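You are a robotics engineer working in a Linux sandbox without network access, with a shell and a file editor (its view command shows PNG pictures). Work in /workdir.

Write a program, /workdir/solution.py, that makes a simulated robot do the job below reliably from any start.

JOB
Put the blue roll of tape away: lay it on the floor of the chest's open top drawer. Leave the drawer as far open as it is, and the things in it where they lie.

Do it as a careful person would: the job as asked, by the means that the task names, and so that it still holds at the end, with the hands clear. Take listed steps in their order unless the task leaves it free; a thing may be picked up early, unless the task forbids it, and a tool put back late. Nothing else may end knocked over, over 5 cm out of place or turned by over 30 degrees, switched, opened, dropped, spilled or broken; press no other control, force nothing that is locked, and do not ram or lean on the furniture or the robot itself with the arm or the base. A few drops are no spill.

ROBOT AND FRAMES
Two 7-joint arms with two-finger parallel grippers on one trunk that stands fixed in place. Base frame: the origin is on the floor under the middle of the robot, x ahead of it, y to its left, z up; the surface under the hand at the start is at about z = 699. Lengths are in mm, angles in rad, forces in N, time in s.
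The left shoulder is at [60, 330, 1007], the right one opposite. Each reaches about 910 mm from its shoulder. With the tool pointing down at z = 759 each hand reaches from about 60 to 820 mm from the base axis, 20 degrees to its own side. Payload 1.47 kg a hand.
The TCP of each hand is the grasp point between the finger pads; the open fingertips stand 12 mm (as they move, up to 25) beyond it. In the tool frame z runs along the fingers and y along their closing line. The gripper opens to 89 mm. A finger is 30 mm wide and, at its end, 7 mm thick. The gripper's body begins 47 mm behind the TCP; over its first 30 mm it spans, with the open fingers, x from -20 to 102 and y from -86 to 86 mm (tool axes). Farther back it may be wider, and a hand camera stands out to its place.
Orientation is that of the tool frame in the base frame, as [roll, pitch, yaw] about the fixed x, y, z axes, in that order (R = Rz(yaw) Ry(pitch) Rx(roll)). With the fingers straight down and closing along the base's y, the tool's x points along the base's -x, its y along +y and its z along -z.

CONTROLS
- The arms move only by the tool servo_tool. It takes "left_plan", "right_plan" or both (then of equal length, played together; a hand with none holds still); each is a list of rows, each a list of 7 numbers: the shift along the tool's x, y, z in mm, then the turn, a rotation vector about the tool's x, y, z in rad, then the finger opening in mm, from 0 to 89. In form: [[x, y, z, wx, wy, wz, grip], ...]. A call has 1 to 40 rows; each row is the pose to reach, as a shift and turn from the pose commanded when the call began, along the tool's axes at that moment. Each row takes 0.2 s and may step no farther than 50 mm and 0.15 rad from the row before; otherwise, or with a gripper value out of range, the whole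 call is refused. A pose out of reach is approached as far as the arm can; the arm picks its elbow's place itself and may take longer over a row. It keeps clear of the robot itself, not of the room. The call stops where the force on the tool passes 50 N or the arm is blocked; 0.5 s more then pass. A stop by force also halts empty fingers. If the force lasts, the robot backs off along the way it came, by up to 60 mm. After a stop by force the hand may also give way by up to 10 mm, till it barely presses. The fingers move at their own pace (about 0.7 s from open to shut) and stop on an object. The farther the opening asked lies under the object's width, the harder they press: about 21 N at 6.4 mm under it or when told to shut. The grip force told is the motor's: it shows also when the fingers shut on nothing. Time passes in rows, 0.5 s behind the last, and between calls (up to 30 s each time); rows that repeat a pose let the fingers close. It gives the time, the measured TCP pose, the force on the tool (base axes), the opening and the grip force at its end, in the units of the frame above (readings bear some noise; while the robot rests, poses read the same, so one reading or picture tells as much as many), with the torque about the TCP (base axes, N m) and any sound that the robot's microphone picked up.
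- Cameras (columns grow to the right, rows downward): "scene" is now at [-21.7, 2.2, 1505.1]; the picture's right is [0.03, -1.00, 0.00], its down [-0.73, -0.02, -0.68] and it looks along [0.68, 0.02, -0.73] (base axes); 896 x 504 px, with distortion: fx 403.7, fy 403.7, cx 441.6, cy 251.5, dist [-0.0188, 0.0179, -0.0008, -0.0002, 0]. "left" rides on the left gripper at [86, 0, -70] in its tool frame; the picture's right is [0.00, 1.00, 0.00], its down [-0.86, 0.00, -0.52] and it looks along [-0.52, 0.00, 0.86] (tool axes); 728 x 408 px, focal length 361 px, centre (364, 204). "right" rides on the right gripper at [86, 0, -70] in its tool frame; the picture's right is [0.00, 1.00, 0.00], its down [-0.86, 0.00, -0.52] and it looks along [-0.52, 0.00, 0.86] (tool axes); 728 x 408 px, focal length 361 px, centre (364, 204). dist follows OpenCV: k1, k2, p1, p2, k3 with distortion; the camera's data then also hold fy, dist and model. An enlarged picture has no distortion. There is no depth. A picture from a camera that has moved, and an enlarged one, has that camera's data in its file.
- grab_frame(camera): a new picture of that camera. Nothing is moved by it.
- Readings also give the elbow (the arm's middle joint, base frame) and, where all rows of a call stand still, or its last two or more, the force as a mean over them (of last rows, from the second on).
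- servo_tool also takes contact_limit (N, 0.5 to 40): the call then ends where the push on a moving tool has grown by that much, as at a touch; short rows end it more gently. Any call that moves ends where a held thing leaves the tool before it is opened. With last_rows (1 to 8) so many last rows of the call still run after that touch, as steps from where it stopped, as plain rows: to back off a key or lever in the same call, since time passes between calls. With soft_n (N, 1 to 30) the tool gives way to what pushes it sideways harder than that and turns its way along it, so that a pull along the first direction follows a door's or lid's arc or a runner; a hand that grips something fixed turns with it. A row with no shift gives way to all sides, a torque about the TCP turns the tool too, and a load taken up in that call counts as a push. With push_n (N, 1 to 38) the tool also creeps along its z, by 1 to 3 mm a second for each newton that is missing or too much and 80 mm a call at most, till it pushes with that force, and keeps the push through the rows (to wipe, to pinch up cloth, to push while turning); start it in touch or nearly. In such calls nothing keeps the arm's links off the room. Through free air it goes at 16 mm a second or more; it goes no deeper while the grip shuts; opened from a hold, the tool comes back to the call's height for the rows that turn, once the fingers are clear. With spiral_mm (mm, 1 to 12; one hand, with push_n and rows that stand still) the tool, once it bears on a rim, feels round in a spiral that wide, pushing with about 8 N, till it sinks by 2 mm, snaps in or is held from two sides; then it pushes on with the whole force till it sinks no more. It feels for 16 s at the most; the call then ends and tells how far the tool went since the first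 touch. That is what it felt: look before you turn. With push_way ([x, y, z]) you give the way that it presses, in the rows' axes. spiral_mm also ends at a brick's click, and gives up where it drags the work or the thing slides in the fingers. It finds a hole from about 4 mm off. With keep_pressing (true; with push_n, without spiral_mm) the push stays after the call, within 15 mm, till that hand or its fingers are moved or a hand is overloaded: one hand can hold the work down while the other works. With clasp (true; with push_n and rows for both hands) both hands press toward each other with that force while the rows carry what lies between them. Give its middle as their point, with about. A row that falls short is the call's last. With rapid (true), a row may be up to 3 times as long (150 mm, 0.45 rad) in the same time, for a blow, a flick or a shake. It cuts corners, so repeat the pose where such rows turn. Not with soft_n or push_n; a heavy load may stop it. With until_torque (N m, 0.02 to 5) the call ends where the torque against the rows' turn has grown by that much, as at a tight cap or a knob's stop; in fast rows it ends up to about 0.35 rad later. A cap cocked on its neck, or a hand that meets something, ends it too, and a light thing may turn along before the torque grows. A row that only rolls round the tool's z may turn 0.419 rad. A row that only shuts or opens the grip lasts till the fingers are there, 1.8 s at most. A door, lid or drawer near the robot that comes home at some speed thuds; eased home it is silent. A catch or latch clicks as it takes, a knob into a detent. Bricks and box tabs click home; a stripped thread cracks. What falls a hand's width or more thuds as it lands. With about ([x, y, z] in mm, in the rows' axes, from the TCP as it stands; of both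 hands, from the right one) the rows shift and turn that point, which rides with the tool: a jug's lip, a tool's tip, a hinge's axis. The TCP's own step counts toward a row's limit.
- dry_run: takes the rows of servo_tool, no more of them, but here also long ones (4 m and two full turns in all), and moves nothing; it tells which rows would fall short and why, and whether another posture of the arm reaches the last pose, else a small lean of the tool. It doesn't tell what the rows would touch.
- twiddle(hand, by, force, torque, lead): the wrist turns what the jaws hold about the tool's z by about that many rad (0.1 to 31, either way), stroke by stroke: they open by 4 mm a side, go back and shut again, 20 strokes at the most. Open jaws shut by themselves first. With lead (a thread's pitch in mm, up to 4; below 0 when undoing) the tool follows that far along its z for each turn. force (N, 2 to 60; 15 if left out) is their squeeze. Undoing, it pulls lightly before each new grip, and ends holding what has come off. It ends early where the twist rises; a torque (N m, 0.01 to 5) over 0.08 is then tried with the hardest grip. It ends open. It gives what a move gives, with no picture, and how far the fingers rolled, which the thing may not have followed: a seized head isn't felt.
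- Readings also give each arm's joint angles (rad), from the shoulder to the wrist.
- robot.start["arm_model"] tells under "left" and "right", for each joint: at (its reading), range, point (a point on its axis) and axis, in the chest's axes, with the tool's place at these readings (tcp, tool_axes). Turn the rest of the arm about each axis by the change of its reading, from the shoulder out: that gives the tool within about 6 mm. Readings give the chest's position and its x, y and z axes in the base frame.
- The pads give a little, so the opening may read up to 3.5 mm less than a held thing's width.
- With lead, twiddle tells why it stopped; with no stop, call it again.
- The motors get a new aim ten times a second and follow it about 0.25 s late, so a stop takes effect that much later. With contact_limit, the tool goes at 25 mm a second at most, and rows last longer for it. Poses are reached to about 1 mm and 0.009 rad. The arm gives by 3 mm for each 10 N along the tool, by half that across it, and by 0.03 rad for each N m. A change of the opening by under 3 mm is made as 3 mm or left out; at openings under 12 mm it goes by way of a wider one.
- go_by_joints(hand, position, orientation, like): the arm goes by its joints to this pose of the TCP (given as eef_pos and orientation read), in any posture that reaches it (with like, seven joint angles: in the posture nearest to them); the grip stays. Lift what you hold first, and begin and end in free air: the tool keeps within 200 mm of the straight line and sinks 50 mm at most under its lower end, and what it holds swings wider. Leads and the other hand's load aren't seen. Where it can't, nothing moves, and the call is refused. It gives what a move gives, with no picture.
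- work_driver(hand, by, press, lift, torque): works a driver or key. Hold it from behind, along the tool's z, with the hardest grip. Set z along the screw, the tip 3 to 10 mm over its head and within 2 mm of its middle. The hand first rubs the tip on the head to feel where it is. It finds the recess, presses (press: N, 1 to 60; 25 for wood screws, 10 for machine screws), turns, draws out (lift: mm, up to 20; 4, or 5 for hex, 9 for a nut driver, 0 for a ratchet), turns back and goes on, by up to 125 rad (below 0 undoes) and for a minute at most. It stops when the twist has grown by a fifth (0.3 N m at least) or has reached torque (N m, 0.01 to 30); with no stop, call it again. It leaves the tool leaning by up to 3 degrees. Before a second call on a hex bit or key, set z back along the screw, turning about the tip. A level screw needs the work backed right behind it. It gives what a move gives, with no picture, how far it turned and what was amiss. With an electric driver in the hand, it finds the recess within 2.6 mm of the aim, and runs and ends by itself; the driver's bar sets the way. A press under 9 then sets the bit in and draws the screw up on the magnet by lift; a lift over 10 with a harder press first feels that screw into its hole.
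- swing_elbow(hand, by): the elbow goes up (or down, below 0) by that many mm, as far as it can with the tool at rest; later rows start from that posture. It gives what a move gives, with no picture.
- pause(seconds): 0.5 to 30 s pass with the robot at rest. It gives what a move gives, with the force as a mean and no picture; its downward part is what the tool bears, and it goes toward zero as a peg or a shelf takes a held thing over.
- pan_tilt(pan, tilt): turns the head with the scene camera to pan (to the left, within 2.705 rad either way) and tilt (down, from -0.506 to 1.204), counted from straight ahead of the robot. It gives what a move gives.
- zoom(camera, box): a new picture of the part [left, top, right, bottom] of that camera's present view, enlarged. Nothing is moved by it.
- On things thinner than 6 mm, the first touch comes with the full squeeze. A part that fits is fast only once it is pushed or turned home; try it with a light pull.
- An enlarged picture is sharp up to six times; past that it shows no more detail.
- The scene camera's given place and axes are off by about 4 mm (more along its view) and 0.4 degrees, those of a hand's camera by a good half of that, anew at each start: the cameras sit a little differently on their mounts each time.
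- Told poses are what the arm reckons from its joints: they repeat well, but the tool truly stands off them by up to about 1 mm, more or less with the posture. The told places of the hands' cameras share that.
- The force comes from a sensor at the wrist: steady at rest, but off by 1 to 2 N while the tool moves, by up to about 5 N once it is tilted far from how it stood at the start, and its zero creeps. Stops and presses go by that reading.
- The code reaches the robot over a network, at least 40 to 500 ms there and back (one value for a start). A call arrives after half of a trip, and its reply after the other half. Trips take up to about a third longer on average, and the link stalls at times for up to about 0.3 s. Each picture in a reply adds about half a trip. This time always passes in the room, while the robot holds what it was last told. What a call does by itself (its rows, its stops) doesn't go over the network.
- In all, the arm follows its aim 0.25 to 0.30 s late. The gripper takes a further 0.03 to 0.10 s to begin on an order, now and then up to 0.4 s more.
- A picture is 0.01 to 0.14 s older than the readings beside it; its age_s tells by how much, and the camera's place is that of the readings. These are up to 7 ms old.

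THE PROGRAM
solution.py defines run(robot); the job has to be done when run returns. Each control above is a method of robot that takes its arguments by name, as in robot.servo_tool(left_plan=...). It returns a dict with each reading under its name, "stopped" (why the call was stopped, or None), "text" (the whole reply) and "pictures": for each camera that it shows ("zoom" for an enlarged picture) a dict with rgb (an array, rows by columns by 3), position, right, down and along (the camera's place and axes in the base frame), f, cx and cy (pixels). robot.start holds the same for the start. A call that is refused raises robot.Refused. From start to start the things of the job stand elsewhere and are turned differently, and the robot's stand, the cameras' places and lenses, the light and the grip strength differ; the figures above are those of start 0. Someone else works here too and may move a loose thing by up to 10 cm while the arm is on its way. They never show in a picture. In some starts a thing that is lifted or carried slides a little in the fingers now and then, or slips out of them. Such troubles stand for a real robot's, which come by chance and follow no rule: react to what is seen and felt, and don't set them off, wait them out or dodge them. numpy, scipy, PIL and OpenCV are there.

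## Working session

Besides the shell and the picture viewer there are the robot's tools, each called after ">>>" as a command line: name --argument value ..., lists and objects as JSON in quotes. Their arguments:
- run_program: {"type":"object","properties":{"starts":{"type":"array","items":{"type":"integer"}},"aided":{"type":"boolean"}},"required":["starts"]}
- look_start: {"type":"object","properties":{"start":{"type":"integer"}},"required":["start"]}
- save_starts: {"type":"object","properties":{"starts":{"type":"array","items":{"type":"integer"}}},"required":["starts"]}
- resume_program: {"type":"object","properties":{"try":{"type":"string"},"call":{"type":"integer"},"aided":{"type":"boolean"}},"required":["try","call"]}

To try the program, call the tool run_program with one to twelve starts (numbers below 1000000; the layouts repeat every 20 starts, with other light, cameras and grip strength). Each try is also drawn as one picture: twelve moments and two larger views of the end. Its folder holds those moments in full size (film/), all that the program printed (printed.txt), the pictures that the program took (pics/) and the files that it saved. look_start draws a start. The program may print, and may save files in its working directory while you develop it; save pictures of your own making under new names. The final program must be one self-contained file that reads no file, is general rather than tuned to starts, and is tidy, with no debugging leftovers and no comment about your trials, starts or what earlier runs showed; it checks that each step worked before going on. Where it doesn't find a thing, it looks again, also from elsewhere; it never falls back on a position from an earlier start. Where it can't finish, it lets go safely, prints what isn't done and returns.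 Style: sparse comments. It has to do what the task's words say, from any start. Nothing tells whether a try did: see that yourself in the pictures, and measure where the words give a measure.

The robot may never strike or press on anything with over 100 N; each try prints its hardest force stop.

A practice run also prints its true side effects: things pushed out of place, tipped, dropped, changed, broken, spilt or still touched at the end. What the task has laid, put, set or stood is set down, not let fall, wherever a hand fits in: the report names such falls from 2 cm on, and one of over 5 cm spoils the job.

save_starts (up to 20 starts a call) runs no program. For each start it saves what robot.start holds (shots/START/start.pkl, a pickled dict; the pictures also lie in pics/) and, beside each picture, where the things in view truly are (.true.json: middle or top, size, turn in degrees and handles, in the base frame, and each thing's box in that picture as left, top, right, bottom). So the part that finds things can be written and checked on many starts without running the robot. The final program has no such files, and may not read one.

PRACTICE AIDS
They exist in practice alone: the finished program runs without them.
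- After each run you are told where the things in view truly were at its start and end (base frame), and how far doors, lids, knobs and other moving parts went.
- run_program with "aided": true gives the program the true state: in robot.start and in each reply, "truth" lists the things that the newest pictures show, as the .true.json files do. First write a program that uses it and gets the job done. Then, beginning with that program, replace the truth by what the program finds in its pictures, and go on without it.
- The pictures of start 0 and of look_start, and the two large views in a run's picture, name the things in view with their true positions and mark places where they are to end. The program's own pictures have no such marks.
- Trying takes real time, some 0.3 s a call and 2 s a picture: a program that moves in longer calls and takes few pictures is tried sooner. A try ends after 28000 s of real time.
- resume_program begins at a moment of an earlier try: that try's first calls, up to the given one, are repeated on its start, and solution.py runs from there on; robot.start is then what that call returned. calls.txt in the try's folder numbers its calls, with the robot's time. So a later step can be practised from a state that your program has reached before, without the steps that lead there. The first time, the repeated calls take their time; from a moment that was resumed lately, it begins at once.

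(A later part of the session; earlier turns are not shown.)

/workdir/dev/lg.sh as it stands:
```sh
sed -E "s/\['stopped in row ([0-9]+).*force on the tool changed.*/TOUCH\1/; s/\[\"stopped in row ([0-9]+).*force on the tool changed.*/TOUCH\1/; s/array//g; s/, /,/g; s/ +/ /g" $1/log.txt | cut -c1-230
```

```bash
cd /workdir && cat > dev/s.sh <<'E'
for d in "$@"; do echo "=== $d"; sh dev/lg.sh $d | grep -E "chose|pull|standing|carry|left the|gripped|room [0-9.]+$|None$|LOOK|TOUCH[0-9]$|stop|short" | grep -v "^ plan" | sed -E 's/ q \[[^]]*\] el [0-9]+//; s/ \[[-0-9.,]+\] [0-9.]+$//' | cut -c1-150; done
E
sh dev/s.sh runs/017_*
```

```text
=== runs/017_start100
 chose (25,-1,25.0,0.0,'direct') far 794.0
 gripped 0.0 23.1 top 861.2 off [0. 0. 0.] share 0.0
 chose (95,1,50.0,0.0,'stage') far 877.0
 gripped 23.7 26.0 top 861.6 off [-0.3 1.3 -1.1] share 0.68
carry True True
 chose (20,-1,15.0,0.0,'direct') far 724.0
 t=71 right n=19 to [ 781. -291. 876.] [-0. 15.] err [ 0.4 -0.5 11.3] w 50.8 F [0.8,-0.3,0.5] spare 56 TOUCH9
 gripped 21.1 22.3 top 860.8 off [ 1.5 -0.3 -2.1] share 0.73
carry True True
 room 85.0
=== runs/017_start102
 chose (92,-1,40.0,10.0,'stage') far 859.0
 gripped 22.3 24.4 top 861.3 off [ 1.6 2.2 -3.4] share 0.72
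 t=37 left n=5 to [907. 334. 924.] [ 8. 40.] err [-0.3 0.4 0.2] w 0.0 F [0.2,-0.1,-0.1] spare 15 ['stopped in row 5 (left hand): the held thing left t
carry False False
 chose (94,-1,45.0,5.0,'stage') far 871.0
 gripped 22.3 25.1 top 861.4 off [ 2.2 0.9 -3.2] share 0.71
 t=59 left n=10 to [784. 377. 922.] [ 3. 45.] err [ 54.1 -15.5 0.1] w 0.0 F [0.4,-0.3,-0.3] spare 97 ['stopped in row 7 (left hand): the held thing le
carry False False
 chose (41,-1,35.0,0.0,'direct') far 832.0
 gripped 22.1 23.9 top 860.7 off [ 1.1 1. -2.7] share 0.72
 t=79 left n=5 to [888. 356. 924.] [-1. 35.] err [-0.1 -0.1 0.3] w 0.0 F [0.2,-0.1,-0.1] spare 20 ['stopped in row 5 (left hand): the held thing left 
carry False False
 chose (41,-1,35.0,0.0,'direct') far 836.0
 gripped 21.6 23.9 top 860.6 off [ 1.3 0.9 -2. ] share 0.71
carry True True
 room 81.0
=== runs/017_start105
 chose (26,-1,25.0,5.0,'direct') far 806.0
 chose (92,-1,40.0,10.0,'stage') far 859.0
 gripped 22.1 24.4 top 860.0 off [0.2 0.7 0.9] share 0.62
carry True True
 chose (20,-1,15.0,0.0,'direct') far 723.0
 gripped 20.8 22.3 top 859.7 off [1.5 1. 0.8] share 0.7
carry True True
 room 88.0
=== runs/017_start107
 chose (29,-1,35.0,0.0,'direct') far 832.0
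 gripped 0.0 23.9 top 861.4 off [0. 0. 0.] share 0.0
 chose (95,1,50.0,0.0,'stage') far 874.0
 gripped 22.4 26.0 top 862.2 off [-1.3 -0.5 -3.8] share 0.61
carry True True
 chose (21,-1,20.0,0.0,'direct') far 768.0
 gripped 20.8 22.7 top 862.2 off [-1.5 -0.3 -0.5] share 0.63
carry True True
 room 87.0
=== runs/017_start108
 chose (31,-1,20.0,0.0,'direct') far 780.0
 t=29 left n=19 to [786. 603. 872.] [17. 20.] err [-0.1 -0.3 14.1] w 50.7 F [0.1,-0.1,0.4] spare 23 TOUCH9
 gripped 20.7 22.7 top 860.5 off [ 0.5 -2.6 -3.9] share 0.7
 t=44 left n=38 to [650. 503. 752.] [90. 20.] err [-17.8 -0.1 39.7] w 0.0 F [-0.1,0.1,0.0] spare 145 ['stopped in row 30 (left hand): the held thing l
carry False False
 room 77.0
=== runs/017_start109
 chose (32,-1,15.0,0.0,'direct') far 703.0
 gripped 21.3 22.3 top 860.5 off [ 0.9 -0.1 2.8] share 0.71
carry True True
 room 83.0
=== runs/017_start112
 chose (100,1,55.0,-10.0,'stage') far 886.0
 gripped 23.2 26.9 top 859.8 off [-0.5 -0.5 1.3] share 0.58
carry True True
 chose (30,1,25.0,0.0,'direct') far 789.0
 chose (97,1,50.0,-10.0,'stage') far 882.0
 gripped 22.4 26.0 top 860.4 off [-1.2 -0.1 0.8] share 0.58
carry True True
 chose (71,-1,20.0,15.0,'direct') far 789.0
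 gripped 21.1 22.7 top 859.0 off [ 1.7 -1.6 3.5] share 0.67
carry True True
 room 74.0
=== runs/017_start113
 chose (92,1,45.0,0.0,'stage') far 866.0
 gripped 22.9 25.1 top 860.5 off [ 0.6 1.6 -1.1] share 0.69
carry True True
 chose (28,1,15.0,0.0,'direct') far 737.0
 gripped 20.9 22.3 top 859.9 off [ 1.8 1.3 -1.1] share 0.73
carry True True
 room 83.0
=== runs/017_start114
 chose (95,-1,50.0,0.0,'stage') far 874.0
 gripped 22.4 26.0 top 861.4 off [-2.7 0.5 1.3] share 0.63
carry True True
 chose (25,1,15.0,0.0,'direct') far 734.0
 gripped 20.9 22.3 top 859.9 off [-1. 2.1 2.8] share 0.7
carry True True
 room 87.0
=== runs/017_start115
 chose (98,1,50.0,-15.0,'stage') far 884.0
 gripped 23.6 26.0 top 860.3 off [-1.1 1.1 -0.7] share 0.58
carry True True
 chose (29,1,15.0,0.0,'direct') far 737.0
 gripped 0.0 22.3 top 860.0 off [0. 0. 0.] share 0.0
 chose (36,1,25.0,-10.0,'direct') far 808.0
 gripped 21.2 23.1 top 860.0 off [-0.8 1. 0.3] share 0.68
carry True True
 room 84.0
=== runs/017_start116
 chose (26,-1,20.0,0.0,'direct') far 767.0
 gripped 21.1 22.7 top 859.0 off [1.3 0.5 0.4] share 0.71
carry True True
 room 85.0
=== runs/017_start117
 chose (48,-1,15.0,0.0,'direct') far 559.0
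 gripped 0.0 22.3 top 859.8 off [0. 0. 0.] share 0.0
 chose (48,-1,15.0,0.0,'direct') far 629.0
 gripped 21.3 22.3 top 859.8 off [ 0.7 -0.7 0.1] share 0.73
carry True True
 room 66.0
```

```bash
cd /workdir && wc -l dev/p1_vision.py dev/p2_job.py && cat dev/p1_vision.py
```

```text
  363 dev/p1_vision.py
  500 dev/p2_job.py
  863 total
"""Lay the blue roll of tape on the floor of the chest's open top drawer.

The roll is wider than the jaws, so it is taken by its wall. The hand is kept
with its camera on the far side, and a pose is (position, heading, tilt), the
tilt being about the jaws' closing line.
"""
from collections import namedtuple
from contextlib import suppress
from itertools import product

import cv2
import numpy as np
from scipy import ndimage, optimize, spatial
from scipy.spatial.transform import Rotation

UP = np.array([0.0, 0.0, 1.0])

ROLL_R, CORE_R, HOLE_R, ROLL_H = 56.0, 41.0, 38.0, 25.0
FLOOR_Z = 699.0  # as the job gives it; the roll is set down by touch
BOARD, LINING = 22.0, 12.0  # thickness of the chest's boards and the drawer's walls

Pose = namedtuple("Pose", "pos heading tilt")
Plan = namedtuple("Plan", "cost grasp heading way end_heading")


class Unfinished(Exception):
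    pass


def wrap(angle):
    return (angle + np.pi) % (2 * np.pi) - np.pi


def level(angle):
    return np.array([np.cos(angle), np.sin(angle), 0.0])


def bearing(vector):
    return np.arctan2(vector[1], vector[0])


def span(vector):
    return np.hypot(vector[..., 0], vector[..., 1])


def turned(yaw):
    return np.column_stack([level(yaw), level(yaw + np.pi / 2), UP])


def tool_axes(heading, tilt):
    x = np.cos(tilt) * level(heading) + np.sin(tilt) * UP
    z = np.sin(tilt) * level(heading) - np.cos(tilt) * UP
    return np.column_stack([x, np.cross(z, x), z])


# ---------------------------------------------------------------- pictures

def sample(pic, points):
    """The colours that a picture shows at a grid of points; NaN where it doesn't."""
    rel = points - pic["position"]
    depth = np.maximum(rel @ pic["along"], 1e-3)
    x = np.clip(rel @ pic["right"] / depth, -3, 3)
    y = np.clip(rel @ pic["down"] / depth, -3, 3)
    if pic.get("dist") is not None:
        k1, k2, p1, p2, k3 = pic["dist"]
        r2 = np.minimum(x * x + y * y, 3.0)
        gain = 1 + r2 * (k1 + r2 * (k2 + r2 * k3))
        x, y = (x * gain + 2 * p1 * x * y + p2 * (r2 + 2 * x * x),
                y * gain + 2 * p2 * x * y + p1 * (r2 + 2 * y * y))
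    cols = (x * pic["f"] + pic["cx"] - 0.5).astype(np.float32)
    rows = (y * pic.get("fy", pic["f"]) + pic["cy"] - 0.5).astype(np.float32)
    image = cv2.GaussianBlur(pic["rgb"].astype(np.float32), (0, 0), 0.7)
    return cv2.remap(image, cols, rows, cv2.INTER_LINEAR,
                     borderMode=cv2.BORDER_CONSTANT, borderValue=(np.nan,) * 3)


def plane(yaw, us, vs, z):
    """A level grid, with u along the columns and v along the rows."""
    u, v = np.meshgrid(us, vs)
    return np.stack([u, v, np.full_like(u, z)], -1) @ turned(yaw).T


def at_height(eye, points, z):
    """Where the lines of sight through the points meet the height z."""
    rel = points - eye
    return eye + rel * (z - eye[2]) / rel[..., 2:]


def blueness(rgb):
    return (rgb[..., 2] - rgb[..., 0]) / (rgb[..., 2] + rgb[..., 0] + 20)


def tones(rgb):
    """Brightness, redness and yellowness, as logarithms."""
    red, green, blue = np.moveaxis(np.log(rgb + 8), -1, 0)
    return green, red - green, green - blue


def paleness(rgb):
    light, red, _ = tones(rgb)
    return 0.4 * light - 3 * red


# ---------------------------------------------------------------- the roll

def fit_roll(pic, top):
    """Fit both rims of the roll's blue face; give its middle and the share seen."""
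    eye = pic["position"]
    spokes = np.array([level(a) for a in np.linspace(0, 2 * np.pi, 90, endpoint=False)])
    radii = np.arange(28, 70, 0.25)
    for window in (8, 5, 3):
        rgb = sample(pic, top + spokes[:, None] * radii[:, None])
        face = np.nan_to_num(blueness(rgb))[:, abs(radii - 48) < 2].mean(1) > 0.15
        slope = np.nan_to_num(ndimage.gaussian_filter1d(rgb[..., 2] - rgb[..., 0], 3, axis=1, order=1))
        points, wanted = [], []
        for radius, sign, shown in ((CORE_R, 1, face), (ROLL_R, -1, face & (spokes @ (eye - top) < 50))):
            edge = sign * slope * (abs(radii - radius) < window)
            shown = shown & (edge.max(1) > 0.4)
            points.append((top + spokes * radii[edge.argmax(1), None])[shown])
            wanted.append(np.full(shown.sum(), radius))
        points, wanted = np.vstack(points), np.concatenate(wanted)
        if len(points) < 25:
            return top, 0.0
        pixel = np.linalg.norm(top - eye) / pic["f"]

        def misfit(middle):
            return span(at_height(eye, points, middle[2]) - middle) - wanted

        top = optimize.least_squares(misfit, top, loss="cauchy", f_scale=0.5 * pixel).x
    fitting = abs(misfit(top)) < max(0.8 * pixel, 0.8)
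    return top, (fitting & (wanted == CORE_R)).sum() / len(spokes)


def find_roll(pic, least=0.45):
    """The middle of the underside of the roll, if the picture shows it lying flat."""
    rows, cols = np.nonzero(blueness(pic["rgb"].astype(float)) > 0.2)
    rays = (pic["along"] + np.outer(cols - pic["cx"], pic["right"]) / pic["f"]
            + np.outer(rows - pic["cy"], pic["down"]) / pic["f"])
    rays = rays[rays[:, 2] < -0.25]
    if len(rays) < 40:
        return None
    cell = 3.0
    r = cell * np.hypot(*np.mgrid[-23:24, -23:24])
    bands = ((r > 43) & (r < 54), 1.0), (r < 37, -1.0), ((r > 60) & (r < 68), -0.5)
    kernel = sum(weight * band / band.sum() for band, weight in bands).astype(np.float32)
    eye, guesses = pic["position"], []
    for z in np.arange(FLOOR_Z + ROLL_H, min(960, eye[2] - 70), 20):
        spots = at_height(eye, eye + rays, z)[:, :2].clip(-1500, 1500)
        xs, ys = (np.arange(a - 90, b + 90, cell) for a, b in zip(spots.min(0), spots.max(0)))
        grid = plane(0, xs, ys, z)
        blue = (blueness(sample(pic, grid)) > 0.12).astype(np.float32)
        score = cv2.filter2D(blue, -1, kernel, borderType=cv2.BORDER_CONSTANT)
        guesses.append((score.max(), grid.reshape(-1, 3)[score.argmax()]))
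    guesses.sort(key=lambda guess: -guess[0])
    fits = [fit_roll(pic, top) for score, top in guesses[:4] if score > 0.25]
    fits = [(top, share) for top, share in fits if share >= least and FLOOR_Z - 60 < top[2] < 1000]
    if not fits:
        return None
    find_roll.share = max(f[1] for f in fits)  #DBG
    return max(fits, key=lambda fit: fit[1])[0] - ROLL_H * UP


def find_standing(pic, drawer):
    """The top and the axis of a roll that stands on edge in the drawer's opening."""
    us, vs = np.arange(drawer.ends[0] - 20, drawer.ends[1] + 20, 2.0), np.arange(drawer.front, drawer.back, 2.0)
    grid = plane(drawer.yaw, us, vs, FLOOR_Z + 1.6 * ROLL_R)
    blobs, count = ndimage.label(ndimage.binary_opening(blueness(sample(pic, grid)) > 0.15, np.ones((6, 6))))
    points = grid[blobs == 1 + np.bincount(blobs.ravel())[1:].argmax()] if count else []
    if len(points) < 300:
        return None
    axis = np.linalg.eigh(np.cov(points[:, :2].T))[1][:, 0]
    return points.mean(0) + 0.4 * ROLL_R * UP, np.append(axis, 0)


# ---------------------------------------------------------------- the drawer

class Drawer:
    """The open drawer in its own axes: u along it, v into the chest, z up.

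    front is the inner face of its front panel and back the edge of the chest's
    top; rim is the height of its walls, under that of the top's underside.
    """

    def __init__(self, yaw, front, back, rim, under):
        self.yaw, self.front, self.back, self.rim, self.under = yaw, front, back, rim, under
        self.axes = turned(yaw)
        self.ends = None

    def local(self, point):
        return point @ self.axes

    def world(self, u, v, z):
        return self.axes @ np.array([u, v, z])

    def clearance(self, points):
        """Distance of points, in the drawer's axes, from the drawer and the top."""
        u, v, z = np.moveaxis(points, -1, 0)
        top = self.under + BOARD
        outsides = [
            (self.back - v, np.maximum(self.under - z, z - top)),
            (self.back + BOARD - v, np.maximum(self.rim - z, z - top)),
            (abs(v - self.front + BOARD / 2) - BOARD / 2, z - self.under),
            (abs(v - self.front) - LINING, z - self.rim),
            (np.minimum(u - self.ends[0], self.ends[1] - u), z - self.rim),
        ]
        return np.min([np.hypot(np.maximum(a, 0), np.maximum(b, 0)) + np.minimum(np.maximum(a, b), 0)
                       for a, b in outsides], axis=0)


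def spot_drawer(pic, near, facing):
    """Find the drawer roughly, as a pale band between two parallel edges of wood."""
    z, cell = FLOOR_Z + 120, 3.0
    ticks = np.arange(-540, 541, cell)
    origin = np.array([near[0], near[1], 0.0])
    pale = paleness(sample(pic, plane(0, ticks, ticks, z) + origin))
    width = ticks[None, :] - ticks[:, None]
    best = (0.0,)
    for yaw in facing - np.pi / 2 + np.radians(np.arange(-80, 80.5, 1.0)):
        spin = cv2.getRotationMatrix2D(((len(ticks) - 1) / 2,) * 2, np.degrees(yaw), 1)
        image = cv2.warpAffine(pale, spin, pale.shape, borderValue=np.nan)
        step = np.nan_to_num(np.roll(image, -2, 0) - np.roll(image, 2, 0))
        length = cell * np.clip(step / 0.4, -1, 1).sum(1)
        pairs = np.minimum(length[:, None], -length[None, :]) * ((width > 110) & (width < 420))
        if pairs.max() > best[0]:
            best = (pairs.max(), yaw, *np.unravel_index(pairs.argmax(), pairs.shape))
    spot_drawer.score = best[0]  #DBG
    if best[0] < 130:
        return None
    _, yaw, first, second = best
    offset = origin @ level(yaw + np.pi / 2)
    drawer = Drawer(yaw, offset + ticks[first], offset + ticks[second], z, z)
    drawer.ends = find_ends([pic], drawer)
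    return drawer if drawer.ends else None


def edge_points(pic, drawer, v, z, sign):
    """Points of the border between wood and the pale inside, near the line (v, z)."""
    us = np.arange(*drawer.ends, 2.0)
    vs = np.arange(v - 30, v + 30, 0.25)
    grid = plane(drawer.yaw, us, vs, z)
    pale = ndimage.uniform_filter1d(np.nan_to_num(paleness(sample(pic, grid)), nan=0.0), 5, axis=1)
    seen = ndimage.minimum_filter(np.isfinite(sample(pic, grid)[..., 0]), (41, 5))
    slope = sign * ndimage.gaussian_filter1d(pale, 5, axis=0, order=1) * seen
    rows, cols = slope.argmax(0)[::3], np.arange(len(us))[::3]
    return grid[rows, cols][slope[rows, cols] > 0.012]


def straight_part(points, drawer):
    """The largest subset of the points that lies on one line along the drawer."""
    u, v, _ = drawer.local(points).T
    best = np.zeros(len(u), bool)
    for slope in np.arange(-0.06, 0.06, 0.002):
        rest = v - slope * u
        close = abs(rest[:, None] - rest[None, :]) < 1.2
        if len(u) and close.sum(1).max() > best.sum():
            best = close[close.sum(1).argmax()]
    return points[best]


def measure_drawer(pics, rough):
    """Triangulate both edges of the opening from pictures taken over it."""
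    sights = []
    for pic in pics:
        for k, (v, z, sign) in enumerate(((rough.front, rough.rim, 1), (rough.back, rough.under, -1))):
            points = straight_part(edge_points(pic, rough, v, z, sign), rough)
            if len(points) >= 18:
                sights.append((k, pic["position"], points))
    if any(sum(k == edge for k, _, _ in sights) < 2 for edge in (0, 1)):
        return None

    def misfit(x):
        return np.concatenate([at_height(eye, points, x[3 + k]) @ level(x[0] + np.pi / 2) - x[1 + k]
                               for k, eye, points in sights])

    fit = optimize.least_squares(misfit, [rough.yaw, rough.front, rough.back, rough.rim, rough.under],
                                 loss="soft_l1", f_scale=0.5, x_scale=[0.002, 1, 1, 1, 1])
    drawer = Drawer(*fit.x)
    measure_drawer.info = [len(s[2]) for s in sights], np.std(fit.fun).round(2)  #DBG
    if np.std(fit.fun) > 1.5 or not FLOOR_Z + 40 < drawer.rim < drawer.under < FLOOR_Z + 250:
        return None
    drawer.ends = find_ends(pics, drawer)
    return drawer if drawer.ends else None


def lining_tones(pic, drawer):
    """The usual tones of the drawer's inside, from the smooth parts of the opening."""
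    u = drawer.local(pic["position"])[0]
    vs = np.arange(drawer.front + 20, drawer.back - 20, 2.0)
    shades = np.array(tones(sample(pic, plane(drawer.yaw, np.arange(u - 250, u + 250, 2.0), vs, drawer.rim))))
    rough = ndimage.maximum_filter(np.nan_to_num(abs(np.gradient(shades[0], axis=0)), nan=1.0), 9)
    smooth = (rough < 0.06) & (shades[0] > np.log(55))
    return np.median(shades[:, smooth], axis=1) if smooth.sum() > 200 else np.full(3, np.nan)


def like_lining(shades, usual):
    light, red, yellow = shades
    return (light > usual[0] - 1.0) & (abs(red - usual[1]) < 0.08) & (abs(yellow - usual[2]) < 0.12)


def find_ends(pics, drawer):
    """The stretch of u that is seen to lie between the drawer's side walls."""
    us = drawer.local(pics[0]["position"])[0] + np.arange(-600, 600, 2.0)
    vs = np.arange(drawer.front + 20, drawer.back - 20, 2.0)
    inside = np.zeros(len(us), bool)
    for pic in pics:
        shades = tones(sample(pic, plane(drawer.yaw, us, vs, drawer.rim)))
        rough = ndimage.maximum_filter1d(np.nan_to_num(abs(np.gradient(shades[0], axis=0)), nan=1.0), 9, axis=0)
        inside |= (like_lining(shades, lining_tones(pic, drawer)) & (rough < 0.06)).mean(0) > 0.3
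    runs, count = ndimage.label(ndimage.binary_closing(ndimage.binary_opening(inside, np.ones(3)), np.ones(5)))
    if not count:
        return None
    longest = us[runs == 1 + np.bincount(runs)[1:].argmax()]
    return (longest[0] + LINING, longest[-1] - LINING) if longest[-1] - longest[0] > 180 else None


def distances(grid, blocked):
    """A function that gives points' level distance from the blocked cells of a grid."""
    tree = spatial.KDTree(grid[blocked][:, :2])
    return lambda points: np.minimum(tree.query(points[..., :2])[0], 200.0)


def free_floor(pics, drawer):
    """A function that gives the distance from things, walls and unseen parts of the floor."""
    us = np.arange(drawer.ends[0] - 10, drawer.ends[1] + 10, 2.0)
    vs = np.arange(drawer.front, drawer.back + 120, 2.0)
    grid = plane(drawer.yaw, us, vs, FLOOR_Z)
    free = np.zeros(grid.shape[:2], bool)
    for pic in pics:
        eye = pic["position"]
        shades = np.array(tones(cv2.GaussianBlur(sample(pic, grid), (0, 0), 0.8)))
        shown = ((drawer.local(at_height(eye, grid, drawer.under))[..., 1] < drawer.back - 3)
                 & (drawer.local(at_height(eye, grid, drawer.under + BOARD))[..., 1] < drawer.back - 3)
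                 & np.isfinite(shades[0]))
        usual = lining_tones(pic, drawer)
        light = np.where(shown, shades[0], 0.0)
        darker = ndimage.grey_closing(light, (21, 21)) - light
        free |= shown & like_lining(shades, usual) & (darker < 0.25)
    free = ~ndimage.binary_opening(~free, np.ones((2, 2)))
    free &= (vs[:, None] > drawer.front + LINING) & (us > drawer.ends[0]) & (us < drawer.ends[1])
    free[-1] = False
    return distances(grid, ~free)


def free_top(pic, roll, drawer):
    """A function that gives the distance from the other things on the chest's top."""
    eye = pic["position"]
    ticks = np.arange(-260, 261, 2.0)
    grid = plane(0, roll[0] + ticks, roll[1] + ticks, roll[2])
    shades = np.array(tones(sample(pic, grid)))
    u, v, _ = drawer.local(grid).transpose(2, 0, 1)
    x, y, z = ((grid - eye) @ pic[axis] for axis in ("right", "down", "along"))
    fingers = (y > 0.14 * z) & (abs(x) > 0.33 * z)
    apart = np.minimum(span(grid - roll), span(at_height(eye, grid, roll[2] + ROLL_H) - roll))
    shown = (ndimage.binary_erosion(np.isfinite(shades[0]), iterations=4) & ~fingers & (apart > ROLL_R + 10)
             & (v > drawer.back + 8) & (u > drawer.ends[0] - 45) & (u < drawer.ends[1] + 45))
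    things = np.zeros_like(shown)
    if (shown & (apart < 110)).any():
        wood = np.median(shades[:, shown & (apart < 110)], axis=1)
        light, red, _ = np.nan_to_num(shades - wood[:, None, None])
        grey = (ndimage.gaussian_filter(red, 1) < -0.12) & (light < 0.2)
        blobs, _ = ndimage.label(shown & (grey | (ndimage.gaussian_gradient_magnitude(light, 1) > 0.055)))
        things = (blobs > 0) & (np.bincount(blobs.ravel()) > 45)[blobs]
    return distances(grid, things)
```

```bash
cd /workdir && sed -n 1,420p dev/p2_job.py
```

```text
# ---------------------------------------------------------------- the hand

FINGER_W, FINGER_TIP = 30.0, 25.0
TIP_GAP = 2.0  # between the fingertips and what the roll lies on
LIFT = 32.0
FEEL = 22.0  # the last stretch down, which is made by touch
WIDE, SPARE = 28.0, 16.0  # extra opening to take the roll, and to let it go


def hand_outline(opening):
    """Points that fill the hand's shape, in the tool's axes."""
    jaw, knuckle = opening / 2, 55 + 0.4 * opening
    boxes = [(-15, 15, jaw + 8, -25, -10), (-16, 16, jaw + 19, -10, 18), (-8, 8, knuckle, 42, 56),
             (-22, 22, 53, 47, 80), (-37, 37, 50, 80, 150), (-38, 38, 56, 150, 170), (-45, 45, 45, 170, 290),
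             (-56, -32, 18, 80, 123), (37, 80, 6, 85, 125), (74, 112, 15, 62, 100)]
    boxes += [(-8, 8, jaw + 19 + share * (knuckle - jaw - 19), 15 + 27 * share, 16 + 27 * share)
              for share in (0.25, 0.5, 0.75)]
    points = []
    for x0, x1, half, near, far in boxes:
        zs = -np.linspace(near, far, 2 + int((far - near) / 10))
        points.append(np.stack(np.meshgrid(np.linspace(x0, x1, 5), (-half, 0, half), zs), -1).reshape(-1, 3))
    return np.vstack(points)


def tip_pose(point, heading, tilt):
    """The pose that puts the lowest edge of the shut fingertips at the point."""
    return Pose(point - tool_axes(heading, tilt) @ (-FINGER_W / 2, 0, FINGER_TIP), heading, tilt)


class Grasp:
    """A hold on the roll's wall; side is 1 with the roll to the left of the heading."""

    def __init__(self, tilt, side):
        self.tilt, self.side = tilt, side
        sin, cos = np.sin(tilt), np.cos(tilt)
        depth = ROLL_H - TIP_GAP
        behind, ahead = depth * sin / cos, min(FINGER_W * cos, depth * cos / sin)
        inner = np.sqrt(HOLE_R ** 2 - (ahead + behind) ** 2 / 4)
        self.width = ROLL_R - inner
        self.offset = np.array([(behind - ahead) / 2 - FINGER_TIP * sin + FINGER_W / 2 * cos,
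                                -side * (inner + ROLL_R) / 2,
                                TIP_GAP + FINGER_TIP * cos + FINGER_W / 2 * sin])

    def pose(self, roll, heading):
        return Pose(roll + turned(heading) @ self.offset, heading, self.tilt)

    def roll(self, pose):
        return pose.pos - turned(pose.heading) @ self.offset

    def hover(self, roll, heading):
        return self.pose(roll + 60 * UP - 70 * np.sin(self.tilt) * level(heading), heading)

    def outline(self, heading, extra):
        """The points of the hand, opened by so much more, relative to the roll."""
        return turned(heading) @ self.offset + hand_outline(self.width + extra) @ tool_axes(heading, self.tilt).T

    def loaded(self, extra):
        """The points of hand and roll, headed along the drawer with the roll inward."""
        rim = [ROLL_R * level(a) + z * UP for a in np.arange(16) * np.pi / 8 for z in (-3, 12, ROLL_H)]
        return np.vstack([self.outline(0.0 if self.side > 0 else np.pi, extra), rim])


class Hand:
    def __init__(self, robot, side):
        self.robot, self.side = robot, side
        start = robot.start
        model = start["arm_model"][side]
        joints, roll_axis = np.array(model["point"]), np.array(model["axis"][6])
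        self.shoulder = np.array(start["chest position"]) + joints[1] @ np.array(start["chest axes"])
        self.length = np.linalg.norm(joints[3] - joints[1]) + np.linalg.norm(joints[4] - joints[3])
        wrist = joints[4] - model["tcp"]
        self.wrist_back = abs(wrist @ roll_axis)
        self.wrist_aside = np.linalg.norm(np.cross(wrist, roll_axis))
        self.roll_sign = -np.sign(roll_axis @ model["tool_axes"][2])
        self.swing_sign = np.sign(model["axis"][0][2])
        self.read(start)
        self.grip = min(self.width, 89.0)

    def read(self, reply):
        self.pos = np.array(reply[self.side + "_eef_pos"], float)
        self.orientation = reply[self.side + "_orientation"]
        self.axes = Rotation.from_euler("xyz", self.orientation).as_matrix()
        self.width = reply[self.side + "_grip_width"]
        self.joints = reply[self.side + "_joint angles"]
        # The last joint tells which way round the hand is wound.
        wound = self.outward(self.pos) + self.roll_sign * self.joints[6]
        heading = wound + wrap(bearing(self.axes[:, 1]) + np.pi / 2 - wound)
        self.pose = Pose(self.pos, heading, np.arctan2(self.axes[2, 0], -self.axes[2, 2]))
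        self.reply = reply  #DBG

    def outward(self, point):
        return bearing(point - self.shoulder)

    def unwound(self, heading, point):
        return self.outward(point) + wrap(heading - self.outward(point))

    def spare_reach(self, pose):
        z = tool_axes(pose.heading, pose.tilt)[:, 2]
        wrist = pose.pos - self.wrist_back * z - self.shoulder
        return self.length - np.hypot(wrist @ z, np.linalg.norm(np.cross(wrist, z)) - self.wrist_aside)

    def servo(self, rows, **options):
        reply = self.robot.servo_tool(**{self.side + "_plan": np.round(rows, 4).tolist()}, **options)
        self.read(reply)
        return reply["stopped"]

    def rows_through(self, poses, step):
        """Rows of (x, y, z, heading, tilt), shorter where the arm is nearly straight."""
        knots = np.array([[*pose.pos, pose.heading, pose.tilt] for pose in [self.pose, *poses]])
        knots = np.vstack([knots[0], *(np.linspace(a, b, 11)[1:] for a, b in zip(knots, knots[1:]))])
        bends = [np.sqrt(8 * max(1, self.spare_reach(Pose(knot[:3], *knot[3:]))) / self.length) for knot in knots]
        legs = np.diff(knots, axis=0)
        rows = np.max([np.linalg.norm(legs[:, :3], axis=1) / step, np.hypot(legs[:, 3], legs[:, 4]) / 0.11,
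                       abs(np.diff(bends)) / 0.12], axis=0)
        marks = np.concatenate([[0], np.cumsum(rows + 1e-6)])
        times = np.linspace(0, marks[-1], int(np.ceil(marks[-1])) + 1)[1:]
        return np.column_stack([np.interp(times, marks, column) for column in knots.T])

    def follow(self, poses, step=30.0, **options):
        """Go through the poses, step mm a row; True if the last was reached without a stop."""
        path = self.rows_through(poses, step)
        while len(path):
            count = min(40, (abs(path[:, 3] - self.pose.heading) < 2.8).sum())
            part, path = path[:count], path[count:]
            shifts = (part[:, :3] - self.pos) @ self.axes
            turns = Rotation.from_matrix([self.axes.T @ tool_axes(*row[3:]) for row in part]).as_rotvec()
            stopped = self.servo(np.column_stack([shifts, turns, np.full(count, self.grip)]), **options)
            r = self.reply; print(f"   t={r['t']:.0f} {self.side} n={count} to {part[-1, :3].round()} {np.degrees(part[-1, 3:]).round()} err {(self.pos - part[-1, :3]).round(1)} w {self.width} F {r[self.side + '_contact_force']} q {np.round(r[self.side + '_joint angles'], 1).tolist()} el {r[self.side + "_elbow"][2]:.0f} spare {self.spare_reach(self.pose):.0f}", [l[:150] for l in r["text"].split("\n") if not l.startswith(("t:", "left", "right", "chest", "head"))] or "")  #DBG
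            if stopped or np.linalg.norm(self.pos - part[-1, :3]) > 6 or abs(self.pose.heading - part[-1, 3]) > 0.035:
                return False
        return True

    def shift(self, by, step=30.0, **options):
        return self.follow([self.pose._replace(pos=self.pos + by)], step, **options)

    def touch_down(self, most):
        """Go down slowly; True if something was touched on the way."""
        return not self.shift(-most * UP, 1.0, contact_limit=3)

    def ease_shoulder(self):
        """Unwind a shoulder that has turned far round, as that would cramp a long reach."""
        ahead = self.swing_sign * self.outward(self.pos)
        if abs(self.joints[0] - ahead) > 1.0:
            like = [float(ahead), 0.0, 0.0, self.joints[3], 0.0, *self.joints[5:]]
            with suppress(self.robot.Refused):
                self.read(self.robot.go_by_joints(hand=self.side, position=self.pos.tolist(),
                                                  orientation=self.orientation, like=like))
            print("! eased", np.round(like, 1), np.round(self.joints, 1), self.pos, self.reply["t"])  #DBG

        self.grip = float(np.clip(opening, 0, 89))
        self.servo([[0, 0, 0, 0, 0, 0, self.grip]] * 3)

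    def holds(self):
        return self.grip == 0 and 12 < self.width < 36

    def drag(self, goal, by):
        """Bring the shut fingertips down on something at the goal, and draw it along."""
        self.grip = 0.0
        over = goal._replace(pos=goal.pos + 90 * UP - 60 * level(goal.heading))
        if self.follow([over, goal._replace(pos=goal.pos + 15 * UP)], 20.0) and self.touch_down(45):
            self.picture()  #DBG
            self.shift(by, 4.0, push_n=5, push_way=(-UP @ self.axes).round(3).tolist())
            self.picture()  #DBG
        self.follow([self.pose._replace(pos=self.pos + 30 * UP), over], 10.0)

    def picture(self):
        return self.robot.grab_frame(camera=self.side)["pictures"][self.side]

    def look_from(self, eye, lean=0):
        """Take a picture from about this place, looking down or so many degrees outward."""
        heading, far = self.outward(eye), span(eye - self.shoulder)
        tilt = np.radians(31 + max(lean, np.interp(far, (720, 900), (0, 19))))
        pos = eye - tool_axes(heading, tilt) @ (86, 0, -70) + max(0, 350 - far) * level(heading)
        for _ in range(40):
            if self.spare_reach(Pose(pos, heading, tilt)) > 25:
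                break
            pos = pos - 10 * level(heading)
        self.grip = 89.0
        self.follow([Pose(pos, heading, tilt)])
        if np.linalg.norm(self.pos - pos) > 6: print("LOOK POSE NOT REACHED")  #DBG
        return self.picture()


# ---------------------------------------------------------------- planning

def way_in(drawer, grasp):
    """The roll's (v, z) from over the opening down to the floor, and the room left."""
    heights = np.linspace(drawer.under + BOARD + LIFT, FLOOR_Z, 28)
    vs = np.arange(drawer.front + ROLL_R, drawer.back + 10, 2.0)
    shut, loose = (np.unique(np.round(grasp.loaded(extra) * (0, 1, 1)), axis=0) for extra in (0, SPARE))
    places = np.column_stack([np.full_like(vs, np.mean(drawer.ends)), vs, np.zeros_like(vs)])[:, None]
    room = np.array([drawer.clearance(places + z * UP + (loose if z < FLOOR_Z + 5 else shut)).min(1) for z in heights])
    cost = np.exp(-np.clip(room, -20, 30) / 5)
    hop = 2e-5 * (vs[:, None] - vs[None, :]) ** 2
    total, came_from = cost[0], []
    for row in cost[1:]:
        came_from.append((total + hop).argmin(1))
        total = (total + hop).min(1) + row
    picks = [total.argmin()]
    for before in reversed(came_from):
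        picks.insert(0, before[picks[0]])
    return np.column_stack([vs[picks], heights]), room[np.arange(len(heights)), picks].min()


def mishaps_near(mishaps, place):
    return sum(np.linalg.norm(place - other) < 25 for other in mishaps)


def choose_spot(hand, drawer, free, grasp, v, near_u, mishaps):
    """Cost, u and heading of the place where the roll and the hand have most room."""
    points = grasp.loaded(SPARE)
    low = points[points[:, 2] < drawer.rim - FLOOR_Z + 15, 0]
    spots = []
    for u in np.arange(*drawer.ends, 4.0):
        spot = drawer.world(u, v, FLOOR_Z)
        room = min(free(spot) - ROLL_R, free(drawer.world(u, v - ROLL_R, FLOOR_Z)) - 30,
                   u + low.min() - drawer.ends[0], drawer.ends[1] - u - low.max())
        heading = hand.unwound(drawer.yaw + (0 if grasp.side > 0 else np.pi), spot)
        twist = abs(heading - hand.outward(spot))
        if room < 6 or twist > 2.1:
            continue
        reach = min(hand.spare_reach(grasp.pose(spot + z * UP, heading)) for z in (0, 220))
        if reach > 12:
            cost = max(0, 35 - room) + 0.02 * abs(u - near_u) + 10 * twist + 0.3 * max(0, 60 - reach)
            spots.append((cost + 50 * mishaps_near(mishaps, spot), u, heading))
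    return min(spots, default=None)


def choose_heading(hand, grasp, roll, free, mishaps):
    """Cost and heading of the best way to come at the roll, clear of its neighbours."""
    headings = []
    for swing in range(-30, 31, 5):
        heading = hand.outward(roll) + np.radians(swing)
        goal = grasp.pose(roll, heading)
        reach = min(map(hand.spare_reach, (goal, grasp.pose(roll + LIFT * UP, heading), grasp.hover(roll, heading))))
        if reach < 6:
            continue
        points = grasp.outline(heading, WIDE)
        gaps = free(roll + points)
        crowding = (6 * max(0, 10 - gaps[points[:, 2] < 30].min())
                    + 3 * max(0, 20 - gaps[points @ level(heading) > -30].min()))
        cost = 0.2 * abs(swing) + 8 * max(0, 14 - reach) + crowding + 50 * mishaps_near(mishaps, goal.pos)
        headings.append((cost, heading))
    return min(headings, default=None)


def choose_stage(hand, drawer, roll, free):
    """A free place nearer on the top, from which the roll can be taken more upright."""
    u, v, z = drawer.local(roll)
    places = np.array([drawer.world(a, b, z)
                       for a in np.clip(u + np.arange(-60, 61, 10), drawer.ends[0] + 20, drawer.ends[1] - 20)
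                       for b in np.arange(drawer.back + ROLL_R + 15, v - 35, 10)])
    if not len(places):
        return None
    return places[np.argmin(span(places - hand.shoulder) + 5 * np.maximum(0, ROLL_R + 25 - free(places)))]


# ---------------------------------------------------------------- the job

class Job:
    def __init__(self, robot):
        self.robot = robot
        self.hands = [Hand(robot, "left"), Hand(robot, "right")]
        self.hand = self.drawer = self.floor = None
        self.mishaps = []  # places where a grasp failed or the way down was blocked

    def dbg(self, what, roll):  #DBG
        print(what, None if roll is None else (roll.round(1), self.drawer and self.drawer.local(roll).round(), round(find_roll.share, 2)))  #DBG

    def search(self):
        """Find the roll with any camera, looking about if need be."""
        for pic in self.views():
            roll = find_roll(pic)
            if roll is not None:
                self.dbg("search", roll)  #DBG
                return roll
        raise Unfinished("the roll of tape was not found lying flat")

    def views(self):
        if self.hand is None:
            yield from self.robot.start["pictures"].values()
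        for hand in self.hands:
            hand.shift(max(0, 1150 - hand.pos[2]) * UP)
            hand.follow([Pose(hand.pos, hand.outward(hand.pos), np.radians(60))])
            yield hand.picture()
        for pan in (0.0, 0.8, -0.8):
            self.robot.pan_tilt(pan=pan, tilt=0.75)
            yield self.robot.grab_frame(camera="scene")["pictures"]["scene"]

    def park(self, hand):
        """Draw the idle hand back to its own side."""
        side = np.sign(hand.shoulder[1])
        if side * hand.pos[1] < 200:
            goal = np.array([360, side * 200, max(hand.pos[2], 1120)])
            swing = hand.outward(goal) - hand.outward(hand.pos)
            hand.follow([Pose(goal, hand.pose.heading + swing, hand.pose.tilt)])

    def survey(self, roll):
        """Measure the drawer's opening near the roll and map its free floor."""
        hand = self.hand
        facing = hand.outward(roll)
        for back, aside in ((190, 0), (260, 120), (260, -120), (100, 0)):
            eye = roll * (1, 1, 0) + turned(facing) @ (-back, aside, 1240)
            rough = spot_drawer(hand.look_from(eye), eye, facing)
            if rough is None:
                continue
            hand.ease_shoulder()
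            print("rough", np.degrees(rough.yaw).round(1), np.round([rough.front, rough.back, *rough.ends]), spot_drawer.score)  #DBG
            u = max(min(rough.local(roll)[0], rough.ends[1] - 130), rough.ends[0] + 130)
            pics = [hand.look_from(rough.world(u, v, 1190)) for v in (rough.back - 30, rough.front + 10)]
            drawer = measure_drawer(pics, rough)
            if drawer is not None:
                self.drawer, self.floor = drawer, free_floor(pics, drawer)
                d = self.drawer; print("drawer", np.degrees(d.yaw).round(2), np.round([d.front, d.back, d.rim, d.under, *d.ends], 1), measure_drawer.info)  #DBG
                return
        raise Unfinished("the open drawer was not found")

    def locate(self, last):
        """Look for the roll from above, then farther afield; give it with the picture."""
        hand, drawer = self.hand, self.drawer
        for _ in range(3):
            u = drawer.local(last)[0]
            views = ((last * (1, 1, 0) + 1210 * UP - 40 * level(hand.outward(last)), 0),
                     (drawer.world(u, drawer.front - 70, 1170), 28), (drawer.world(u, drawer.front + 10, 1190), 0))
            for eye, lean in views:
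                pic = hand.look_from(eye, lean)
                roll = find_roll(pic)
                self.dbg("locate", roll)  #DBG
                if roll is not None:
                    return roll, pic
            last = self.lay_flat(pic)
            if last is None:
                last = self.search()
        raise Unfinished("the roll of tape was not seen lying flat")

    def plan(self, roll, free):
        """The best grasp for taking the roll into the drawer, else nearer on the top."""
        hand, drawer = self.hand, self.drawer
        stage = choose_stage(hand, drawer, roll, free)
        plans = []
        for side, degrees in product((1, -1), range(15, 61, 5)):
            grasp = Grasp(np.radians(degrees), side)
            approach = choose_heading(hand, grasp, roll, free, self.mishaps)
            if approach is None:
                continue
            cost, heading = approach[0] + 0.5 * degrees, approach[1]
            if stage is not None and degrees >= 35:
                plans.append(Plan(cost + 70, grasp, heading, [stage + LIFT * UP, stage], heading))
            if degrees <= 35:
                way, room = way_in(drawer, grasp)
                spot = choose_spot(hand, drawer, self.floor, grasp, way[-1, 0], drawer.local(roll)[0], self.mishaps)
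                print("  plan", side, degrees, np.degrees(heading - hand.outward(roll)).round(), round(cost), "room", room.round(1), spot and np.round(spot, 1))  #DBG
                if room > 6 and spot:
                    way = [drawer.world(spot[1], v, z) for v, z in way]
                    plans.append(Plan(cost + spot[0], grasp, heading, way, spot[2]))
        p = min(plans, key=lambda plan: plan.cost, default=None); print("  chose", p and (round(p.cost), p.grasp.side, np.degrees(p.grasp.tilt).round(), np.degrees(p.heading - hand.outward(roll)).round(), "stage" if len(p.way) == 2 else "direct"), "far", span(roll - hand.shoulder).round())  #DBG
        return min(plans, key=lambda plan: plan.cost, default=None)

    def pull_nearer(self, roll):
        """Draw in a roll that can't be gripped where it lies, by its hole or its near side."""
        hand = self.hand
        heading = hand.outward(roll)
        poses = [tip_pose(roll + ROLL_H * UP - short * level(heading), heading, np.radians(65))
                 for short in np.arange(24, ROLL_R - 2)]
        goal = next((pose for spare in (10, 3) for pose in poses if hand.spare_reach(pose) > spare), None)
        if goal is None:
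            raise Unfinished("the roll of tape lies out of reach")
        print("  pull", span(goal.pos - roll).round(1))  #DBG
        hand.drag(goal, -75 * level(heading))

    def lay_flat(self, pic):
        """Tip the roll onto free floor if it stands on edge in the drawer; give its new place."""
        hand, drawer = self.hand, self.drawer
        standing = find_standing(pic, drawer)
        if standing is not None:
            print("  standing", standing)  #DBG
            standing = find_standing(hand.look_from(standing[0] * (1, 1, 0) + 1190 * UP), drawer)
        if standing is None:
            return None
        top, axis = standing
        reach = ROLL_R + ROLL_H / 2
        way = max(axis, -axis, key=lambda way: self.floor(top + reach * way))
        print("  standing", top.round(), drawer.local(top).round(), way.round(2), self.floor(top + reach * way), self.floor(top - reach * way))  #DBG
        hand.drag(tip_pose(top, hand.unwound(drawer.yaw + np.pi / 2, top), np.radians(30)), 34 * way)
        return top + reach * way

    def take(self, roll, grasp, heading):
        """Grip the roll's wall; True if it sits in the fingers as planned."""
        hand = self.hand
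        hand.grip = grasp.width + WIDE
        hover = grasp.hover(roll, heading)
        if not hand.follow([hover]):
            return False
        seen = find_roll(hand.picture(), 0.35)
        self.dbg("hover", seen)  #DBG
        if seen is None or span(seen - roll) > 8:
            return False
        goal = grasp.pose(seen, heading)
        over = goal._replace(pos=goal.pos + 36 * UP - 15 * np.sin(grasp.tilt) * level(heading))
        low = goal._replace(pos=goal.pos + 5 * UP)
        if hand.follow([over], 15.0) and hand.follow([low], 4.0, contact_limit=5):
            hand.touch_down(18)
            hand.shift((TIP_GAP + 2.5) * UP)
            hand.set_grip(0)
            face = grasp.roll(hand.pose) + ROLL_H * UP
            found, share = fit_roll(hand.picture(), face)
            print("  gripped", hand.width, round(grasp.width, 1), "top", grasp.roll(hand.pose)[2].round(1), "off", ((found - face) @ turned(heading)).round(1), "share", round(share, 2), hand.reply[hand.side + '_contact_force'], hand.reply[hand.side + '_gripper_force'])  #DBG
            if hand.holds() and share > 0.25 and span(found - face) < 8:
                return True
            hand.set_grip(grasp.width + WIDE)
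        hand.follow([over, hover], 15.0)
        return False

    def carry(self, plan):
        """Take the held roll to just over the way's end; if it is blocked, bring it back."""
        hand, (_, grasp, _, way, end_heading) = self.hand, plan
        start, heading = grasp.roll(hand.pose) + LIFT * UP, hand.pose.heading
```

```bash
cd /workdir && sed -n 418,505p dev/p2_job.py; cat dev/mk.sh dev/dbg.py dev/truthlog.py; cat dev/exp.py; cat dev/s.sh; ls runs | tail -5
```

```text
        """Take the held roll to just over the way's end; if it is blocked, bring it back."""
        hand, (_, grasp, _, way, end_heading) = self.hand, plan
        start, heading = grasp.roll(hand.pose) + LIFT * UP, hand.pose.heading
        lift = [grasp.pose(start, heading)]
        across = [grasp.pose(start + share * (way[0] - start), heading + share ** 2 * (end_heading - heading))
                  for share in np.linspace(0, 1, 13)[1:]]
        down = [grasp.pose(point, end_heading) for point in way if point[2] > way[-1][2] + FEEL]
        down.append(grasp.pose(way[-1] + FEEL * UP, end_heading))
        if (hand.follow(lift, 8.0) and hand.holds() and hand.follow(across, 18.0) and hand.holds()
                and hand.follow(down, 5.0, contact_limit=5) and hand.holds()):
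            return True
        if hand.holds():
            route = lift + across + down
            passed = np.argmin([np.linalg.norm(pose.pos - hand.pos) for pose in route])
            hand.follow(route[:max(passed, 1)][::-1], 10.0)
        return False

    def let_go(self):
        """Lower what is held till it bears, open the fingers and come up clear."""
        hand, drawer = self.hand, self.drawer
        if hand.holds():
            hand.touch_down(hand.pos[2] - FLOOR_Z)
        if hand.holds():
            print("  set down at", hand.pos.round(1))  #DBG
            hand.picture()  #DBG
            hand.shift(1.0 * UP)
            hand.set_grip(hand.width + SPARE)
        u, _, z = drawer.local(hand.pos)
        if z < drawer.under:
            hand.shift(32 * UP, 5.0, contact_limit=8)
            hand.grip = 14.0
            middle = drawer.world(u, (drawer.front + drawer.back) / 2 + 10, z + 50)
            hand.follow([hand.pose._replace(pos=middle)], 5.0, contact_limit=8)
        hand.shift(max(0, drawer.under + BOARD + 100 - hand.pos[2]) * UP, 15.0)

    def lies_on_floor(self, roll):
        """Whether the roll is at the floor's height, where no thing was seen."""
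        u, v, z = self.drawer.local(roll)
        seen_part = self.drawer.world(u, min(v, self.drawer.back - 20), z)
        print("  room", self.floor(seen_part).round())  #DBG
        return abs(z - FLOOR_Z) < 15 and self.floor(seen_part) > ROLL_R - 10

    def do(self):
        roll = self.search()
        self.hand, idle = sorted(self.hands, key=lambda hand: span(roll - hand.shoulder))
        self.park(idle)
        self.survey(roll)
        for _ in range(12):
            roll, pic = self.locate(roll)
            if roll[2] < self.drawer.rim:
                if self.lies_on_floor(roll):
                    return
                raise Unfinished("the roll is in the drawer, but may not lie flat on its floor")
            plan = self.plan(roll, free_top(pic, roll, self.drawer))
            if (plan is None or plan.cost > 150) and self.drawer.local(roll)[1] > self.drawer.back + 130:
                self.pull_nearer(roll)
            elif plan is None:
                raise Unfinished("no grasp reaches both the roll and free floor in the drawer")
            elif not self.take(roll, plan.grasp, plan.heading):
                self.mishaps.append(plan.grasp.pose(roll, plan.heading).pos)
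            else:
                arrived, held = self.carry(plan), self.hand.holds()
                print("carry", arrived, held)  #DBG
                roll = plan.grasp.roll(self.hand.pose)
                self.let_go()
                if not held:
                    print("The roll slipped out of the fingers; looking for it.")
                elif not arrived:
                    self.mishaps.append(plan.way[-1])
                    self.survey(roll)
        raise Unfinished("the roll could not be brought into the drawer")


def run(robot):
    job = Job(robot)
    try:
        job.do()
        print("Done: the roll of tape lies on the drawer's floor.")
    except (Unfinished, robot.Refused) as trouble:
        if job.drawer is not None:
            with suppress(robot.Refused):
                job.let_go()
        print("Not done:", trouble)
cd /workdir; cat dev/p1_vision.py dev/p2_job.py dev/dbg.py $1 > solution.py; python3 -m py_compile solution.py

import builtins as _b
_log = open("log.txt", "w")
def print(*a, **k):
    _b.print(*a, file=_log, flush=True)
    if str(a[0]).startswith(("Not done", "done", "Done", "LOOK", "!", "The roll")): _b.print(*a)
np.set_printoptions(legacy="1.25", suppress=True)

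_run = run
def run(robot):
    class Spy:
        start = robot.start
        Refused = robot.Refused
        def __getattr__(self, name):
            f = getattr(robot, name)
            def call(**k):
                r = f(**k)
                if name == "grab_frame":
                    for t in r.get("truth") or []:
                        if t["name"] == "masking tape":
                            print("    TRUE", t["centre"], "tilt", t["tilt"], t["foot_top_z"])
                return r
            return call
    _run(Spy())

def _run(robot):
    job = Job(robot)
    hand = job.hand = job.hands[0]
    pic = robot.start["pictures"]["left"]
    last = hand.pos + 250 * level(hand.outward(hand.pos))
    job.survey(last)
    roll, pic = job.locate(job.drawer.world(job.drawer.ends[0] + 100, job.drawer.front + 80, 880))
    print("! on floor", job.lies_on_floor(roll))
for d in "$@"; do echo "=== $d"; sh dev/lg.sh $d | grep -E "chose|pull|standing|carry|left the|gripped|room [0-9.]+$|None$|LOOK|TOUCH[0-9]$|stop|short" | grep -v "^ plan" | sed -E 's/ q \[[^]]*\] el [0-9]+//; s/ \[[-0-9.,]+\] [0-9.]+$//' | cut -c1-150; done
017_start113
017_start114
017_start115
017_start116
017_start117
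```

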